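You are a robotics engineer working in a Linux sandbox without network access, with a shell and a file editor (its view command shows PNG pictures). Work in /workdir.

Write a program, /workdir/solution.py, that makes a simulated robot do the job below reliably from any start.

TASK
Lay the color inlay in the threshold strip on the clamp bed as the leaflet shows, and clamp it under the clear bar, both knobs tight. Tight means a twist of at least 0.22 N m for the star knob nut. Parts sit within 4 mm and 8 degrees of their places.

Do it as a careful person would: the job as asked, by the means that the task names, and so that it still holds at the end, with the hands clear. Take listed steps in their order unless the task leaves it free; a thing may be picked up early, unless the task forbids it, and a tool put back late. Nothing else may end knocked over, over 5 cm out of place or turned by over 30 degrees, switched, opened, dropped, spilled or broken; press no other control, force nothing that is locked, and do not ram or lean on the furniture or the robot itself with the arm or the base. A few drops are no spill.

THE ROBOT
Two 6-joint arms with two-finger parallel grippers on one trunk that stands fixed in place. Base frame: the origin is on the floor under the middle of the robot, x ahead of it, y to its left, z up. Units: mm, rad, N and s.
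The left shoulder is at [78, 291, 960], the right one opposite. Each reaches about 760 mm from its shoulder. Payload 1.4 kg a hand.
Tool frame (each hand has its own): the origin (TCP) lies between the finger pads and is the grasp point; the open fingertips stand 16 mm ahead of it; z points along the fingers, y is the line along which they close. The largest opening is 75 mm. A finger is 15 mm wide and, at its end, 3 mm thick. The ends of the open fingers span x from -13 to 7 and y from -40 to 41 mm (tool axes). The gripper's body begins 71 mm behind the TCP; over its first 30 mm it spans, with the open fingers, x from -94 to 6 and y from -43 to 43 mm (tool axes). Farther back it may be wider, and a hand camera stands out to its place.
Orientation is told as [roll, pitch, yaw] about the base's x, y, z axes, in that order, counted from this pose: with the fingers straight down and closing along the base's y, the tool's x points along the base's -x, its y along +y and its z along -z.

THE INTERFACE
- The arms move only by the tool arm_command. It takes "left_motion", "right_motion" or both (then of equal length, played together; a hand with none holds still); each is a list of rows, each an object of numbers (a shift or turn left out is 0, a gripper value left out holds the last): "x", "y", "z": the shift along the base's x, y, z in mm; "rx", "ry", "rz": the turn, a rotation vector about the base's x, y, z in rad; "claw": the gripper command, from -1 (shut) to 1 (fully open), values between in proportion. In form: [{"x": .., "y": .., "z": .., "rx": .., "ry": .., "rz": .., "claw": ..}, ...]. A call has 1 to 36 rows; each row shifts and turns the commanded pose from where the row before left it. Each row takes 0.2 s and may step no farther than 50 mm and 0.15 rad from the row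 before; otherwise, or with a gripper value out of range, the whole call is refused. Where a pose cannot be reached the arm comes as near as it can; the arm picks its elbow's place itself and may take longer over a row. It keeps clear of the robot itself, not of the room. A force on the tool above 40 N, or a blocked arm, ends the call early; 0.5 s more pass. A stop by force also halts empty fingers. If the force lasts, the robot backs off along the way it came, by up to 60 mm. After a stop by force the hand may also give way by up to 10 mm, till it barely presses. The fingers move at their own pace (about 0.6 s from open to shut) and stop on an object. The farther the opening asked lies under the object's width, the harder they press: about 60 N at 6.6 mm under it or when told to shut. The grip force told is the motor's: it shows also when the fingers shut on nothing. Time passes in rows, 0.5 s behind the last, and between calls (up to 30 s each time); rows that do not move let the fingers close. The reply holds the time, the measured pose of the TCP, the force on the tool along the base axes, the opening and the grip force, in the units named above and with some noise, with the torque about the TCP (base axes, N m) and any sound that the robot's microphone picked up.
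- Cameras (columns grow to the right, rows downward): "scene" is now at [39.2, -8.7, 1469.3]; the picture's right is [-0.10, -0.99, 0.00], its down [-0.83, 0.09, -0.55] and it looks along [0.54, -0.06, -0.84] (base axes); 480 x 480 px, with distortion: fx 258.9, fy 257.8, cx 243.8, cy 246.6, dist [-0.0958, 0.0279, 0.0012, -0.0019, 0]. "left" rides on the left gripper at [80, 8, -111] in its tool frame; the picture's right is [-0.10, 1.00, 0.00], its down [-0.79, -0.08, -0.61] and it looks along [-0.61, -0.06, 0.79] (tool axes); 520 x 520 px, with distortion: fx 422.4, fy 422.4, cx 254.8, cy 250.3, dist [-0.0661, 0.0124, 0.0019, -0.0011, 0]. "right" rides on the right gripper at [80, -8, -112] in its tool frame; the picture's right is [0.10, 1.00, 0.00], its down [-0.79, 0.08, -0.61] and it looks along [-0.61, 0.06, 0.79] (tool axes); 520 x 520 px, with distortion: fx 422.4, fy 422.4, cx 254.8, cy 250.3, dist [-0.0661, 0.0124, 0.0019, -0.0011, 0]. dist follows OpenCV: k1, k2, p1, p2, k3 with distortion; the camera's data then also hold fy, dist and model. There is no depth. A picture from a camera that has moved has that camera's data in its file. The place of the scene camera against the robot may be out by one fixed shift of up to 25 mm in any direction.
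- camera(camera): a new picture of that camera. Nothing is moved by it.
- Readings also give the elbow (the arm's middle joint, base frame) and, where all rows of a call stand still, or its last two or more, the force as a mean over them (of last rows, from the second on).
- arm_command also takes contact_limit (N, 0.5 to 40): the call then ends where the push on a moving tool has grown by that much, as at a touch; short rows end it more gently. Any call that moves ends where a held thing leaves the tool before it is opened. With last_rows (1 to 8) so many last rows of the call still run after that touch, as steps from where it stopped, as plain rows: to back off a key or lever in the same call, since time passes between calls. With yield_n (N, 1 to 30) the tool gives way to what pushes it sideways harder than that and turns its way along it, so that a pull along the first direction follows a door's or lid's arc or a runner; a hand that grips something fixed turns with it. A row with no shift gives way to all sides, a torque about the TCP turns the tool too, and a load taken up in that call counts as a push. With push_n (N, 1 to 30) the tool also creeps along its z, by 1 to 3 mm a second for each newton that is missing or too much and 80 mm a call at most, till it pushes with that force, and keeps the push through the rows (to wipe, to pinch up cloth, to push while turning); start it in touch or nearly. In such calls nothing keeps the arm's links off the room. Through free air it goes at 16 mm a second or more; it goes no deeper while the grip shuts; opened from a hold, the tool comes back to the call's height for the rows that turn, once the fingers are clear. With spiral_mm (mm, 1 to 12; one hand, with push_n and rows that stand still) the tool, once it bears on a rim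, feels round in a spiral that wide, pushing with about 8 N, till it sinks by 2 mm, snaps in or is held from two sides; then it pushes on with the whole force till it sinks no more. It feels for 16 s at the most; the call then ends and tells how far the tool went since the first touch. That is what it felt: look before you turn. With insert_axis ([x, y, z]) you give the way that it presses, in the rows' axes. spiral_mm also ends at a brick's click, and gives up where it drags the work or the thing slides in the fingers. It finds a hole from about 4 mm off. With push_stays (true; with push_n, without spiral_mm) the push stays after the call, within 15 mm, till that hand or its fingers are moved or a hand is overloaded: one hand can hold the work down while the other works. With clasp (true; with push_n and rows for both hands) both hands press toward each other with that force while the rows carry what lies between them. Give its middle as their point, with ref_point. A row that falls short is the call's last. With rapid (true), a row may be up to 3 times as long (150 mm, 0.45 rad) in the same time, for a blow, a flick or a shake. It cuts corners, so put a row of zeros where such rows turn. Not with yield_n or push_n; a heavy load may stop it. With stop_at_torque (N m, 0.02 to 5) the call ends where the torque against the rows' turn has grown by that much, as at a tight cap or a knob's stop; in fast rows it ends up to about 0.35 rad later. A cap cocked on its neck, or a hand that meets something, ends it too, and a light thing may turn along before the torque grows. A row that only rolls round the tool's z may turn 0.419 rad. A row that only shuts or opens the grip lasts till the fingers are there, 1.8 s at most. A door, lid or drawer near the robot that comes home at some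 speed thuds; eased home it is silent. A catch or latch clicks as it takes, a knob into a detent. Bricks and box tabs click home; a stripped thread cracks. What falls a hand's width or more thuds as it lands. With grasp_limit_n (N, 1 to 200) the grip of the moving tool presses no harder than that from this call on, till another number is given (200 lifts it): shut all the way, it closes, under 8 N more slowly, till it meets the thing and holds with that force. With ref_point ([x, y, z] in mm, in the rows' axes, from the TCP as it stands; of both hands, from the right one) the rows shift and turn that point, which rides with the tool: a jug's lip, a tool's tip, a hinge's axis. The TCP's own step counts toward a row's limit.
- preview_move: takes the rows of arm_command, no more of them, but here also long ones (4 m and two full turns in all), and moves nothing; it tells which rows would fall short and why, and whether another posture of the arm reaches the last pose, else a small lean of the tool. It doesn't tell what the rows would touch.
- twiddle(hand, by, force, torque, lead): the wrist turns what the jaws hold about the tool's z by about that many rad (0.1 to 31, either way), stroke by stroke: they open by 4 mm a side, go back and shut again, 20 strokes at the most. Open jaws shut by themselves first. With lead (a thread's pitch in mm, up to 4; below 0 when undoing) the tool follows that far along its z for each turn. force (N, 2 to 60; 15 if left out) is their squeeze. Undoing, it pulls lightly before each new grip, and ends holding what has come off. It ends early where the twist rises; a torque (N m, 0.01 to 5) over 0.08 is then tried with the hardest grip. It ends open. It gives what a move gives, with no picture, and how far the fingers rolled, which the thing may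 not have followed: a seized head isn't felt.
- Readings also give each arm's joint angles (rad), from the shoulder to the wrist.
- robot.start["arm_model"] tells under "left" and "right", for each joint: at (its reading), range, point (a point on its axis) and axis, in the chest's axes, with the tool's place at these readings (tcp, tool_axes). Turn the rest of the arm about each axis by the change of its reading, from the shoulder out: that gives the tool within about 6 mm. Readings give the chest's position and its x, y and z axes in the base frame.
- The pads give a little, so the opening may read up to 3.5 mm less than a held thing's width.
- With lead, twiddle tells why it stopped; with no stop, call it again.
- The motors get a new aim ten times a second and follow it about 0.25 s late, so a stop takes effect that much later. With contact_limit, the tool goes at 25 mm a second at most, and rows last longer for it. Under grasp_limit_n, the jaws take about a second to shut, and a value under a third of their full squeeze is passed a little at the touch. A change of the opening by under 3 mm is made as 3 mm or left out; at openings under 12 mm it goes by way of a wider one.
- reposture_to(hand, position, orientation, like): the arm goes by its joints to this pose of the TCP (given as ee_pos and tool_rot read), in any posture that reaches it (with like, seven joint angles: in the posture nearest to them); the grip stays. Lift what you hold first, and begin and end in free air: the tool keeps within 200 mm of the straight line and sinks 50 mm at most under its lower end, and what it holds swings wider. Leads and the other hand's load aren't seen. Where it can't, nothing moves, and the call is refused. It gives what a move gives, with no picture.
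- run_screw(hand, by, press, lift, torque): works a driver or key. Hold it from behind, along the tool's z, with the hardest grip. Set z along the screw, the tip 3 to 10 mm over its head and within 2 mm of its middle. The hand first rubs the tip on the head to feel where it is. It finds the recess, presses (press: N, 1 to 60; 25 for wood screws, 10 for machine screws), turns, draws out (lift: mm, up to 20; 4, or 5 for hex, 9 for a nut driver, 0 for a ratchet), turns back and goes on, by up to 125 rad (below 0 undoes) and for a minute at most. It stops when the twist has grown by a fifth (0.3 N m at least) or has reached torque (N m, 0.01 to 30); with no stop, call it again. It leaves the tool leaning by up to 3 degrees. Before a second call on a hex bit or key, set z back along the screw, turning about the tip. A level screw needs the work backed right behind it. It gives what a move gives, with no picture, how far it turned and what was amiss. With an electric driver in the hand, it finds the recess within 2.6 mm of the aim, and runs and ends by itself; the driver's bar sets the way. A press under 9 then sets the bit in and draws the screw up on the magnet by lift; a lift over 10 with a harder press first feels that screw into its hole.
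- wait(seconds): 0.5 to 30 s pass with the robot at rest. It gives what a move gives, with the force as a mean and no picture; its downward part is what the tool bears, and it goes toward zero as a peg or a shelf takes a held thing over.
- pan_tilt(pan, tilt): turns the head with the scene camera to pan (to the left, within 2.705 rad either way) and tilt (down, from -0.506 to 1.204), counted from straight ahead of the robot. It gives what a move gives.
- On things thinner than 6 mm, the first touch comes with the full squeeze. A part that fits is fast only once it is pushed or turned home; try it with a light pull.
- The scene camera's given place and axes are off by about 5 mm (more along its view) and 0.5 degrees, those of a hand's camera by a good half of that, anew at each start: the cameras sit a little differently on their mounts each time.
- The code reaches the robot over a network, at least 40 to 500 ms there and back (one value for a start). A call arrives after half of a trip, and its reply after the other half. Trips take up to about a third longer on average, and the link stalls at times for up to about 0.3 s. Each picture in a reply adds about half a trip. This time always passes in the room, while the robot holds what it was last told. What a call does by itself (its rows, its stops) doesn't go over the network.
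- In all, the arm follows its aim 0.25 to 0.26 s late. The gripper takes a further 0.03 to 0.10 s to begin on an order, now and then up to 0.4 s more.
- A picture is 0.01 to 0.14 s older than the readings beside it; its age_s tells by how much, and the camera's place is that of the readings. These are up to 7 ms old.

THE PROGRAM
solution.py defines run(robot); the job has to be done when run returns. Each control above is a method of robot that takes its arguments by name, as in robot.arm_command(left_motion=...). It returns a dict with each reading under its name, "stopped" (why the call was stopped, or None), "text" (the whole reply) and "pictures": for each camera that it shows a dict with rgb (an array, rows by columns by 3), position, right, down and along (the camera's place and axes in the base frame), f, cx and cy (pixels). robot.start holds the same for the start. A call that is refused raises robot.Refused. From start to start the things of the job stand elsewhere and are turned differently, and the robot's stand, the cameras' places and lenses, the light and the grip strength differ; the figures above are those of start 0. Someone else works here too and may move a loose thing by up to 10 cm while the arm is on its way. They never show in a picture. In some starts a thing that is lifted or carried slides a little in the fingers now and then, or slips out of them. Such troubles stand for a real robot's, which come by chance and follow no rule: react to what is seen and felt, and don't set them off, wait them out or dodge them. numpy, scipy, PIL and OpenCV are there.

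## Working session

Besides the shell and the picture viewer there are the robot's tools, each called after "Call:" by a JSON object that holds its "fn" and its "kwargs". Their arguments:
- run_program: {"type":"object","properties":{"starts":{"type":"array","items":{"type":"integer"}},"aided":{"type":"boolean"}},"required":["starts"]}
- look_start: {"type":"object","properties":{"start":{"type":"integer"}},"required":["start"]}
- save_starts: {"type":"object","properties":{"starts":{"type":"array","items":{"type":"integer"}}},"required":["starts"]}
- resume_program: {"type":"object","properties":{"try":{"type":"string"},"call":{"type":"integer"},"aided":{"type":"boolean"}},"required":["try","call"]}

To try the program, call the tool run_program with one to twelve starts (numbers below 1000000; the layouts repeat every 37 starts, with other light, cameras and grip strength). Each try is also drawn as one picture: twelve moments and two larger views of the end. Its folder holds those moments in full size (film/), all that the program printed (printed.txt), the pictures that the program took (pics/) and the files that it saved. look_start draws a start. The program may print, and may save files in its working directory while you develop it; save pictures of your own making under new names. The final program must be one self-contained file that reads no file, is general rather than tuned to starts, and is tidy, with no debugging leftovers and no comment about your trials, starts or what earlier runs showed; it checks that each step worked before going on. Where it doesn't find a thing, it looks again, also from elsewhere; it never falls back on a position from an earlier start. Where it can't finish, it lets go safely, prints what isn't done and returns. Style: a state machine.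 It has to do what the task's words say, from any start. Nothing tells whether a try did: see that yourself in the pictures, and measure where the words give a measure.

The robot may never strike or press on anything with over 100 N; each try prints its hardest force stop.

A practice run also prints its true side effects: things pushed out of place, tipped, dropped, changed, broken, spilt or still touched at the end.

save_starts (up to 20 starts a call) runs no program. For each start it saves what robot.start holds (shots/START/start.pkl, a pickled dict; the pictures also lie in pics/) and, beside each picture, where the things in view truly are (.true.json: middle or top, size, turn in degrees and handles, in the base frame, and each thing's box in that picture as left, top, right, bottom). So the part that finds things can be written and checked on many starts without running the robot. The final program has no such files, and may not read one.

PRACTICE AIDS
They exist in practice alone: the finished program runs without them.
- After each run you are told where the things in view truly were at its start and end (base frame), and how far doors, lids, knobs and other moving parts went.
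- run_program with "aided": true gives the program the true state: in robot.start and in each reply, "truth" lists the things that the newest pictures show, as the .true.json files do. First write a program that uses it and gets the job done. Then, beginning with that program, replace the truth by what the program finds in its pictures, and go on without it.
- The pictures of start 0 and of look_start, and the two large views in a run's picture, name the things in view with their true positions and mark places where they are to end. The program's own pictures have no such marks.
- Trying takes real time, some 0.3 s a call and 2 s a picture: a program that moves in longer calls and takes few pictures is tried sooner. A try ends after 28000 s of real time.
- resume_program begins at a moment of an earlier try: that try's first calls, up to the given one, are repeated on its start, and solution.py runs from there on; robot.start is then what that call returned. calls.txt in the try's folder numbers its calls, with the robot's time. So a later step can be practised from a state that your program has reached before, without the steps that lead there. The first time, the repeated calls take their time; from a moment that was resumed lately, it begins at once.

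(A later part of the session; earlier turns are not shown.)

```bash
cd /workdir; wc -l src/*.py; cat dev/t_knob3.py; cat dev/_snap.py | head -30 | cut -c1-200; ls runs | tail -12
```

```text
    13 src/00_head.py
   168 src/10_geom.py
   302 src/20_arm.py
   115 src/30_view.py
   162 src/40_things.py
   122 src/50_fit.py
   258 src/55_find.py
   353 src/60_bench.py
   177 src/70_plan.py
   279 src/80_work.py
    75 src/85_screw.py
   113 src/90_job.py
  2137 total

def truthk(arm,b):
    r=b.robot.camera(camera=arm.name)
    return [(t["centre"][2],t["yaw"],t["tilt"]) for t in r.get("truth",[]) if ("knob" in t["name"] or "bar" in t["name"]) and t["centre"][2]>790]
def run(robot):
    job,state=restore(robot,SNAP); b=job.bench
    S=[Screw(b,k) for k in sorted(b.all_of(KNOB),key=lambda k:-k.T[1,3])]
    for s,force,torque in ((S[1],25,0.2),(S[0],25,0.42),(S[1],25,0.42),(S[0],200,2.2)):
        s.LIGHT_GRIP=force; s.approach(); log("visit",s.arm.name,force)
        s.run_down(1.7*math.tau,np.radians(15),torque); log("end",truthk(s.arm,b))
        s.leave()

SNAP=b'eJzsvXk8lV3bP2weigxJMmSqjMlcxLlIIiI0GCoyhSKRkNKoUmkwz1NFaVBokOFcZiKZSlHmMmQeIlN+rn1s1/M+z3Pfv/e+P/f757v/2H3Stq+9HNY6ju+0rgsM4eY0tDR/PYym6PzDJIMYT3rZejmGBTHp6O/evUc3LIje09EhDP7F3vG4Y5geql7T+6roz
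def run(robot):
    job,state=restore(robot,SNAP); job.run(state)
018_start1
018_start3
018_start7
018_start8
019_start4
019_start5
020_start5
021_start5
022_start5
023_start5
024_start5
025_start5
```

```bash
cd /workdir; cat src/00_head.py src/10_geom.py src/20_arm.py
```

```text
"""Lays the colour inlay in the threshold strip and clamps it under the clear bar."""

import collections
import enum
import itertools
import math

import cv2
import numpy as np
from scipy.optimize import least_squares
from scipy.spatial import ConvexHull
from scipy.spatial.transform import Rotation

# ----------------------------------------------------------------- geometry

UP = np.array([0.0, 0.0, 1.0])
FINGERS_DOWN = np.diag([-1.0, 1.0, -1.0])


def spin(axis, angle):
    """The rotation about axis 0, 1 or 2; an array of angles gives an array of rotations."""
    R = np.zeros(np.shape(angle) + (3, 3))
    i, j = (axis + 1) % 3, (axis + 2) % 3
    R[..., axis, axis] = 1
    R[..., i, i] = R[..., j, j] = np.cos(angle)
    R[..., j, i] = np.sin(angle)
    R[..., i, j] = -R[..., j, i]
    return R


def rot_x(angle):
    return spin(0, angle)


def rot_y(angle):
    return spin(1, angle)


def rot_z(angle):
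    return spin(2, angle)


def rot_exp(v):
    v = np.asarray(v, float)
    angle = np.linalg.norm(v, axis=-1)[..., None, None]
    K = np.cross(np.eye(3), v[..., None, :])
    return np.eye(3) + np.sinc(angle / math.pi) * K + np.sinc(angle / math.tau) ** 2 / 2 * K @ K


def rot_log(R):
    return Rotation.from_matrix(R.reshape(-1, 3, 3)).as_rotvec().reshape(R.shape[:-1])


def unit(v):
    v = np.asarray(v, float)
    return v / (np.linalg.norm(v, axis=-1, keepdims=True) + 1e-12)


def wrap(a, period=math.tau):
    return (a + period / 2) % period - period / 2


def pose(p=(0, 0, 0), R=np.eye(3)):
    T = np.zeros(np.broadcast_shapes(np.shape(p)[:-1], np.shape(R)[:-2]) + (4, 4))
    T[..., :3, 3], T[..., :3, :3], T[..., 3, 3] = p, R, 1
    return T


def inverse(T):
    R = np.swapaxes(T[..., :3, :3], -1, -2)
    return pose(-(R @ T[..., :3, 3:])[..., 0], R)


def apply(T, points):
    moved = np.asarray(points, float) @ np.swapaxes(T[..., :3, :3], -1, -2)
    return moved + (T[:3, 3] if T.ndim == 2 else T[..., None, :3, 3])


def shifted(T, d):
    return pose(T[..., :3, 3] + d, T[..., :3, :3])


def nudged(T, x):
    """T shifted by x[:3] and turned by x[3:] about its own origin, in the parent's axes."""
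    return pose(T[..., :3, 3] + x[..., :3], rot_exp(x[..., 3:]) @ T[..., :3, :3])


def offset(T, origin):
    """The x for which nudged(origin, x) is T."""
    turn = rot_log(T[..., :3, :3] @ np.swapaxes(origin[..., :3, :3], -1, -2))
    return np.concatenate([T[..., :3, 3] - origin[..., :3, 3], turn], axis=-1)


def distance(A, B):
    x = offset(A, B)
    return np.linalg.norm(x[:3]), np.linalg.norm(x[3:])


def heading(T):
    return math.atan2(T[1, 0], T[0, 0])


def tilt(T):
    return math.acos(np.clip(T[2, 2], -1, 1))


def attitude(yaw, lean=0.0, roll=0.0):
    """Hand turned by yaw, leaning about its closing axis, which roll takes out of level."""
    return rot_z(yaw) @ rot_x(roll) @ rot_y(lean) @ FINGERS_DOWN


def grid(*axes):
    """Every combination of the given values, as one flat array for each axis."""
    return [a.ravel() for a in np.meshgrid(*axes, indexing="ij")]


def degrees(first, last, step):
    return np.radians(np.arange(first, last + step / 2, step))


def logistic(x):
    return 1 / (1 + np.exp(-np.clip(x, -30, 30)))


class Solid:
    """A convex body with points sampled along its edges, from a least radius outward."""

    def __init__(self, corners, spacing=2.0, fillet=0.0, beyond=0.0):
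        hull = ConvexHull(corners)
        self.corners = hull.points[hull.vertices]
        self.fillet = fillet
        planes = []
        for e in hull.equations:
            if not any(e[:3] @ p[:3] > 0.99999 for p in planes):
                planes.append(e)
        self.planes = np.array(planes)
        on = abs(self.corners @ self.planes[:, :3].T + self.planes[:, 3]) < 0.02
        rows = []
        for i, j in itertools.combinations(range(len(self.corners)), 2):
            faces = np.nonzero(on[i] & on[j])[0]
            if len(faces) == 2:
                a, d = self.corners[i], self.corners[j] - self.corners[i]
                count = max(1, int(np.linalg.norm(d) / spacing))
                normals = self.planes[faces, :3].ravel()
                rows += [np.r_[a + d * k / (count + 1), unit(d), normals, np.linalg.norm(d) / count]
                         for k in range(1, count + 1)]
        rows = np.array([row for row in rows if math.hypot(*row[:2]) >= beyond])
        self.points, self.tangents, self.face_a, self.face_b, self.lengths = np.split(rows, [3, 6, 9, 12], axis=1)

    def hollowed(self):
        """Turns the edges into those of a recess of this shape, open at the top."""
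        level = abs(self.tangents[:, 2]) < 0.5
        self.points, self.tangents, self.lengths = self.points[level], self.tangents[level], self.lengths[level]
        self.face_a = -(self.face_a + self.face_b)[level] * (1, 1, 0)
        self.face_b = 0 * self.face_a + UP
        return self

    def hides(self, eye, points, margin=0.0):
        """Whether the sight lines from eye to the points pass through the body (its own frame)."""
        grown = self.planes[:, 3] - self.fillet - margin
        start = self.planes[:, :3] @ eye + grown
        rate = (points - eye) @ self.planes[:, :3].T
        t = -start / np.where(abs(rate) < 1e-9, 1e-9, rate)
        enter = np.where(rate < 0, t, 0).max(axis=1)
        leave = np.where(rate >= 0, t, 1).min(axis=1)
        return enter < leave


def prism(outline, low, high):
    return [(x, y, z) for x, y in outline for z in (low, high)]


def box(length, width, low, high):
    return prism([(i * length / 2, j * width / 2) for i in (-1, 1) for j in (-1, 1)], low, high)


def lathe(profile, centre=(0, 0), sides=16):
    turns = np.arange(sides) * 2 * math.pi / sides
    return [(centre[0] + r * math.cos(a), centre[1] + r * math.sin(a), z) for r, z in profile for a in turns]




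# ----------------------------------------------------------------- the arms

UPPER_ARM, FOREARM, FOREARM_BEND = 264.0, math.hypot(245, 60), math.atan2(60, 245)
SHOULDER_LINK, WRIST_LINK = 20.0, 74.0
TCP_FROM_WRIST = np.array([43.8, 0.0, 166.3])
JOINT_LOW = np.array([-2.583, -1.536, 0.035, -1.536, 0.035, -2.059])
JOINT_HIGH = np.array([3.019, 2.059, 3.054, 1.536, 3.107, 2.059])
FRICTION = np.array([2.8, 7.0, 3.5, 4.5, 4.5, 4.0]) / 1000
STIFFNESS = np.array([80.0, 80.0, 80.0, 10.0, 10.0, 10.0]) * 1000
FULL_OPENING = 75.0
UNMODELLED = np.diag(np.array([0.4, 0.4, 0.4, 0.001, 0.001, 0.001]) ** 2)


class Setback(Exception):
    """A step did not work out; the state machine decides how to go on."""


def shoulder(side):
    return np.array([60.0, -300.0 * side, 960.0])


def forward(side, q):
    """Tool poses in the base frame for joint angles q (the six that move)."""
    swing, lift, elbow, wrist, sideways, roll = np.moveaxis(q, -1, 0)
    tip, fore = lift + elbow + wrist - math.pi, lift + elbow - FOREARM_BEND
    out = SHOULDER_LINK + UPPER_ARM * np.sin(lift) + FOREARM * np.sin(fore) - WRIST_LINK * np.sin(tip)
    up = UPPER_ARM * np.cos(lift) + FOREARM * np.cos(fore) - WRIST_LINK * np.cos(tip)
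    R = rot_z(side * swing) @ rot_y(tip) @ rot_x(side * (math.pi / 2 - sideways)) @ rot_z(-side * roll)
    R = R @ FINGERS_DOWN
    p = np.stack([out * np.cos(swing), side * out * np.sin(swing), up], axis=-1)
    return pose(p + shoulder(side) + R @ TCP_FROM_WRIST, R)


def backward(side, T):
    """Joint angles for tool poses, and how far the elbow is from stretched out, in mm."""
    w = T[..., :3, 3] - T[..., :3, :3] @ TCP_FROM_WRIST - shoulder(side)
    swing = np.arctan2(w[..., 1], w[..., 0])
    R = rot_z(-swing) @ T[..., :3, :3]
    tip, sideways = np.arctan2(-R[..., 0, 2], -R[..., 2, 2]), np.arcsin(np.clip(R[..., 1, 2], -1, 1))
    R = rot_x(-sideways) @ rot_y(-tip) @ R @ FINGERS_DOWN
    out = np.hypot(w[..., 0], w[..., 1]) - SHOULDER_LINK + WRIST_LINK * np.sin(tip)
    up = w[..., 2] + WRIST_LINK * np.cos(tip)
    span = np.hypot(out, up)
    bend = np.arccos(np.clip((span ** 2 - UPPER_ARM ** 2 - FOREARM ** 2) / (2 * UPPER_ARM * FOREARM), -1, 1))
    lift = np.arctan2(out, up) - np.arctan2(FOREARM * np.sin(bend), UPPER_ARM + FOREARM * np.cos(bend))
    elbow = bend + FOREARM_BEND
    roll = -side * np.arctan2(R[..., 1, 0], R[..., 0, 0])
    q = [side * swing, lift, elbow, tip + math.pi - lift - elbow, math.pi / 2 - side * sideways, roll]
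    return np.stack(q, axis=-1), UPPER_ARM + FOREARM - span


def gravity_torques(side, q):
    """Rough torques of the arm's own weight on its joints, in N m."""
    swing, lift, elbow, wrist, sideways, roll = np.moveaxis(q, -1, 0)
    tip = lift + elbow + wrist - math.pi
    upper, fore = UPPER_ARM * np.sin(lift), FOREARM * np.sin(lift + elbow - FOREARM_BEND)
    bent = rot_y(tip) @ rot_x(side * (math.pi / 2 - sideways))
    R = bent @ rot_z(-side * roll) @ FINGERS_DOWN
    hand = R @ np.array([20.0, 0.0, 60.0])
    moment = np.cross(hand, -0.9 * UP)
    at_wrist = 0.9 * hand[..., 0] - 1.15 * WRIST_LINK * np.sin(tip)
    at_elbow = at_wrist + 2.0 * fore
    torques = [0 * swing, at_elbow + 3.3 * upper, at_elbow, at_wrist,
               -side * (moment * bent[..., 0]).sum(-1), side * (moment * R[..., 2]).sum(-1)]
    return np.stack(torques, axis=-1) / 102


class Calibration:
    """Where a hand truly is on the bench, given its joint readings; learnt from pictures.

    The unknowns are the joints' zero errors, their sag under load and their play, small
    displacements of the arm's foot and of the hand on the wrist, and a smooth drift of the hand's
    place with the posture, which is largest where the elbow is nearly straight.
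    """

    ZERO, SAG, PLAY, FOOT, FLANGE, DRIFT = (slice(6 * k, 6 * k + 6 if k < 5 else None) for k in range(6))
    SPREAD = np.r_[[0.03] * 6, 1e-6, 0.003, 0.003, 0.015, 0.02, 0.02, 0.002, [0.0007] * 5,
                   [18.0] * 3, [0.012] * 3, [1.0] * 3, [0.004] * 3,
                   np.outer([1.5] * 6 + [0], [1, 1, 1]).ravel() + np.r_[[0] * 18, 6, 1, 2]]

    def __init__(self, side, base):
        self.side, self.base = side, base
        self.x = np.zeros(len(self.SPREAD))
        self.covariance = np.diag(self.SPREAD ** 2)
        self.sightings = []
        self.slack = np.zeros(6)
        self.last_miss = np.eye(4)

    def moved(self, change):
        """Follows each joint through its play, from -1 to 1."""
        self.slack = np.clip(self.slack + change / 0.004, -1, 1)

    def modelled(self, q, slack, x):
        straight = np.logaddexp(0, (0.98 - q[..., 2:3]) / 0.04) * 0.1
        shapes = np.concatenate([q - (0.2, 0.8, 1.0, 1.1, 1.57, 0.0), straight], axis=-1) * (1, 1, 1, 1, 1, 0.3, 1)
        drift = (shapes[..., None] * x[..., self.DRIFT].reshape(*x.shape[:-1], 7, 3)).sum(axis=-2)
        true = q + x[..., self.ZERO] + x[..., self.SAG] * gravity_torques(self.side, q) + x[..., self.PLAY] * slack
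        T = shifted(forward(self.side, true), (rot_z(self.side * q[..., 0]) @ drift[..., None])[..., 0])
        foot = pose(shoulder(self.side))
        return self.base @ nudged(foot, x[..., self.FOOT]) @ inverse(foot) @ T @ nudged(np.eye(4), x[..., self.FLANGE])

    def slopes(self, q, slack):
        steps = self.SPREAD * 1e-3
        T = self.modelled(q[:, None], slack[:, None], self.x + np.diag(steps))
        return np.swapaxes(offset(T, self.modelled(q, slack, self.x)[:, None]), 1, 2) / steps

    def tool(self, q):
        return self.modelled(q, self.slack, self.x) @ self.last_miss

    def joints(self, T):
        """The readings at which the tool is truly at T, and whether the arm can get there."""
        told = inverse(self.base) @ T
        for _ in range(4):
            q, spare = backward(self.side, told)
            told = forward(self.side, q) @ inverse(self.tool(q)) @ T
        q, spare = backward(self.side, told)
        inside = np.all((q > JOINT_LOW + 0.05) & (q < JOINT_HIGH - 0.05), axis=-1)
        return q, inside & (spare > 3)

    def noise(self, J):
        loose = J[..., self.ZERO] * (0.0015, 0.0005, 0.0005, 0.0015, 0.0012, 0.0012)
        return loose @ np.swapaxes(loose, -1, -2) + UNMODELLED

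    def doubt(self, q):
        J = self.slopes(q[None], self.slack[None])[0]
        return J @ self.covariance @ J.T + self.noise(J)

    def learn(self, q, T, information):
        """Takes in that the tool was seen at T."""
        noise = self.noise(self.slopes(q[None], self.slack[None])[0])
        weight = np.linalg.inv(np.eye(6) + information @ noise) @ information
        self.sightings.append((q, self.slack, T, (weight + weight.T) / 2))
        Q, slack, seen, W = (np.array(column) for column in zip(*self.sightings[-120:]))
        prior = np.diag(self.SPREAD ** -2.0)
        for _ in range(3):
            J, e = self.slopes(Q, slack), offset(self.modelled(Q, slack, self.x), seen)
            trust = 1 / (1 + np.einsum("ni,nij,nj->n", e, W, e) / 40)
            JW = np.swapaxes(J, 1, 2) @ W * trust[:, None, None]
            self.covariance = np.linalg.inv(prior + (JW @ J).sum(axis=0))
            self.x = self.x - self.covariance @ (prior @ self.x + np.einsum("naj,nj->a", JW, e))
        self.last_miss = inverse(self.modelled(q, self.slack, self.x)) @ T


def between(a, b, shares):
    return np.add(a, np.outer(shares, np.subtract(b, a)))


def eased(count):
    """Shares of a way for count rows, with a gentle start and end."""
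    speed = np.minimum(1, np.minimum(np.arange(1, count + 1), np.arange(count, 0, -1)) / 3)
    return np.cumsum(speed) / speed.sum()


class Lag:
    """By how much each joint stays behind its aim, learnt from the moves through free air.

    There is a sag that changes slowly with posture and load, and a drag against the way that the
    joint last went, which grows up to the joint's friction.
    """

    def __init__(self):
        self.sag, self.friction, self.drag = np.zeros(6), FRICTION, np.zeros(6)
        self.covariance = np.array([np.diag([0.003, friction / 2]) ** 2 for friction in FRICTION])

    def follow(self, change):
        self.drag = np.clip(self.drag + change, -self.friction, self.friction)
        self.covariance[:, 0, 0] += 2e-5 * abs(change).max()

    def load_changed(self):
        self.covariance[:, 0, 0] += 0.015 ** 2

    def unload(self):
        self.sag = np.zeros(6)
        self.load_changed()

    def learn(self, lag):
        share = self.drag / self.friction
        slope = np.c_[np.ones(6), share]
        spread = (self.covariance * slope[:, None]).sum(axis=2)
        gain = spread / ((spread * slope).sum(axis=1, keepdims=True) + 0.002 ** 2)
        self.covariance -= gain[:, :, None] * spread[:, None]
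        self.covariance += np.diag([0.0008, 0.0002]) ** 2
        sag, friction = gain.T * (lag - self.sag - self.drag)
        self.sag, self.friction = self.sag + sag, np.clip(self.friction + friction, FRICTION / 3, FRICTION * 3)
        self.drag = share * self.friction


class Arm:
    """Moves one arm through true poses on the bench, making up for the lag of its joints."""

    def __init__(self, robot, name):
        self.robot, self.name = robot, name
        self.side = 1 if name == "right" else -1
        self.model, self.lag = Calibration(self.side, np.eye(4)), Lag()
        self.q = np.delete(robot.start[name + "_joint angles"], 2)
        self.read(robot.start)
        self.aim = self.q
        self.told_mount = inverse(forward(self.side, self.q)) @ View(robot.start["pictures"][name]).told
        self.mount = self.told_mount
        self.held = self.in_hand = None

    def read(self, reply):
        R = Rotation.from_euler("xyz", reply[self.name + "_tool_rot"]).as_matrix()
        q = backward(self.side, pose(reply[self.name + "_ee_pos"], R @ FINGERS_DOWN))[0]
        self.model.moved(q - self.q)
        self.q = q
        self.opening = float(reply[self.name + "_grip_width"])
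        self.moment = np.array(reply[self.name + "_moment"], float)
        trace(self, reply)  #dbg

    @property
    def tool(self):
        return self.model.tool(self.q)

    def reaches(self, T):
        return self.model.joints(T)[1]

    def rows(self, aims, rest):
        """The rows of a call that goes through the aims, which are joint angles, and then stands still."""
        aims = np.array([self.aim, *aims, *[aims[-1] if len(aims) else self.aim] * rest])
        for change in np.diff(aims, axis=0):
            self.lag.follow(change)
        self.aim, poses = aims[-1], forward(self.side, aims)
        return [dict(zip(("x", "y", "z", "rx", "ry", "rz"), map(float, step))) for step in offset(poses[1:], poses[:-1])]

    def play(self, aims, rest=1, opening=None, **options):
        rows = self.rows(aims, rest)
        if opening is not None:
            rows[0]["claw"] = float(np.clip(2 * opening / FULL_OPENING - 1, -1, 1))
        for first in range(0, len(rows), 36):
            reply = self.robot.arm_command(**{self.name + "_motion": rows[first:first + 36]}, **options)
            self.read(reply)
            if reply["stopped"]:
                self.aim, self.lag.drag = self.q, np.zeros(6)
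                self.lag.load_changed()
                raise Setback(f"the {self.name} arm was stopped: {reply['stopped']}")

    def sampled(self, way, step):
        """As few points on way(shares), a curve of joint angles, as the step in mm allows."""
        for count in itertools.count(2):
            aims = way(np.r_[0, eased(count)])
            x = offset(forward(self.side, aims[1:]), forward(self.side, aims[:-1]))
            if np.linalg.norm(x[:, :3], axis=1).max() < step and np.linalg.norm(x[:, 3:], axis=1).max() < min(0.12, step / 80):
                return aims[1:]

    def sweep(self, way, step=42.0, opening=None):
        self.play(self.sampled(way, step), 2, opening)
        self.lag.learn(self.aim - self.q)

    def slopes(self, q):
        """How the fingertips shift and turn with each joint."""
        tips = forward(self.side, q + 1e-5 * np.eye(7, 6)) @ pose(FINGER_LENGTH * UP)
        return offset(tips[:6], tips[6]) / 1e-5

    def way_to(self, T, step, force=(0, 0, 0)):
        """Aims that take up the joints' friction and then lead to the true pose T, to push there with a force."""
        end, reachable = self.model.joints(T)
        if not reachable:
            raise Setback(f"the {self.name} arm does not reach there")
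        drag = self.lag.friction * np.clip((end - self.q) / 0.002, -1, 1)
        start = self.aim - self.lag.drag + drag
        end = end + self.lag.sag + drag + self.slopes(end)[:, :3] @ force / STIFFNESS
        return [start, *self.sampled(lambda shares: between(start, end, shares), step)]

    def move(self, T, step=6.0, opening=None):
        """A short, fine move through free air."""
        self.play(self.way_to(T, step), 1, opening)
        self.lag.learn(self.aim - self.q)
        log("     move", show(offset(self.tool, T)), "sag", self.lag.sag * 1000, self.lag.friction * 1000)  #dbg

    def settle(self, T, within=0.7, axes=(1, 1, 0.5), tries=4):
        for _ in range(tries):
            self.move(T)
            error = offset(self.tool, T)
            if np.linalg.norm(error[:3] * axes) < within and np.linalg.norm(error[3:]) < 0.012:
                return

    def press(self, T, force=(0, 0, 0), step=3.0):
        """Heads for T, where the hand is to meet something and push on it; returns how far it ends from T."""
        self.play(self.way_to(T, step, force), 2)
        log("     press", show(offset(self.tool, T)))  #dbg
        return offset(self.tool, T)

    def follow(self, poses, force=(0, 0, 0), rest=1):
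        """Leads the tool through true poses, a row for each, pushing with a force all the way."""
        joints, reachable = self.model.joints(poses)
        if not reachable.all():
            raise Setback(f"the {self.name} arm does not reach there")
        drags = self.lag.friction * np.clip(np.gradient(joints, axis=0) / 0.002, -1, 1)
        pushes = [self.slopes(q)[:, :3] @ force / STIFFNESS for q in joints]
        self.play(joints + self.lag.sag + drags + pushes, rest)

    def relax(self):
        """Takes the strain out of the joints, so that the hand stays put when it lets go."""
        self.play(between(self.aim, self.q + self.lag.sag, (0.5, 1)))
        self.lag.drag = np.zeros(6)

    def set_opening(self, opening, force=200):
        self.play([], opening=opening, grasp_limit_n=force)
        self.play([], rest=2)
```

Call:
{"fn": "resume_program", "kwargs": {"try": "025_start5", "call": 759, "aided": true}}

```text
start 5: the program ran to its end; ended at 2187 s after 155 calls; force stops 0; side effects: none; picture: runs/026_start5/film.png
truly, at the start (base frame, mm): grooved threshold strip middle [338.0, 91.0, 757.0], turned 90.0 degrees; blue inlay piece middle [428.0, 342.0, 758.0], turned -26.0 degrees; blue inlay piece middle [574.0, -265.0, 758.0], turned -108.0 degrees; brown inlay piece middle [446.0, -298.0, 758.0], turned -145.0 degrees; brown inlay piece middle [509.0, -241.0, 758.0], turned -178.0 degrees; green inlay piece middle [381.0, -132.0, 758.0], turned 78.0 degrees; green inlay piece middle [609.0, 323.0, 758.0], turned 34.0 degrees; pink inlay piece middle [535.0, 474.0, 758.0], turned -86.0 degrees; pink inlay piece middle [471.0, 485.0, 756.0], turned -110.0 degrees; black inlay piece middle [510.0, 303.0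, 758.0], turned 70.0 degrees; black inlay piece middle [330.0, -362.0, 746.0], turned 77.0 degrees; clear pressure bar middle [617.0, 80.0, 758.0], turned -90.0 degrees; star knob nut middle [544.0, 409.0, 763.0], turned 45.0 degrees; star knob nut middle [590.0, -197.0, 763.0], turned 148.0 degrees; folded crew t-shirt middle [521.0, -709.0, 769.0], turned -89.0 degrees; folded crew t-shirt middle [538.0, -704.0, 749.0], turned -91.0 degrees
truly, at the end (base frame, mm): grooved threshold strip middle [515.0, 81.0, 778.0], turned 89.0 degrees; blue inlay piece middle [516.0, 94.0, 787.0], turned -94.0 degrees; blue inlay piece middle [515.0, 69.0, 787.0], turned 89.0 degrees; brown inlay piece middle [515.0, 44.0, 787.0], turned -90.0 degrees; brown inlay piece middle [516.0, 119.0, 787.0], turned 89.0 degrees; green inlay piece middle [515.0, 20.0, 787.0], turned -91.0 degrees; green inlay piece middle [516.0, 142.0, 787.0], turned 89.0 degrees; pink inlay piece middle [517.0, 166.0, 787.0], turned -91.0 degrees; pink inlay piece middle [515.0, -4.0, 787.0], turned 89.0 degrees; black inlay piece middle [517.0, 186.0, 787.0], turned 89.0 degrees; black inlay piece middle [514.0, -24.0, 787.0], turned -91.0 degrees; clear pressure bar middle [516.0, 81.0, 799.0], turned -91.0 degrees; star knob nut middle [518.0, 233.0, 817.0], turned -159.0 degrees; star knob nut middle [514.0, -71.0, 816.0], turned -111.0 degrees; inlay clamp bed middle [516.0, 81.0, 782.0], turned -91.0 degrees; inlay parts board middle [497.0, 80.0, 746.0], turned -90.0 degrees
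```

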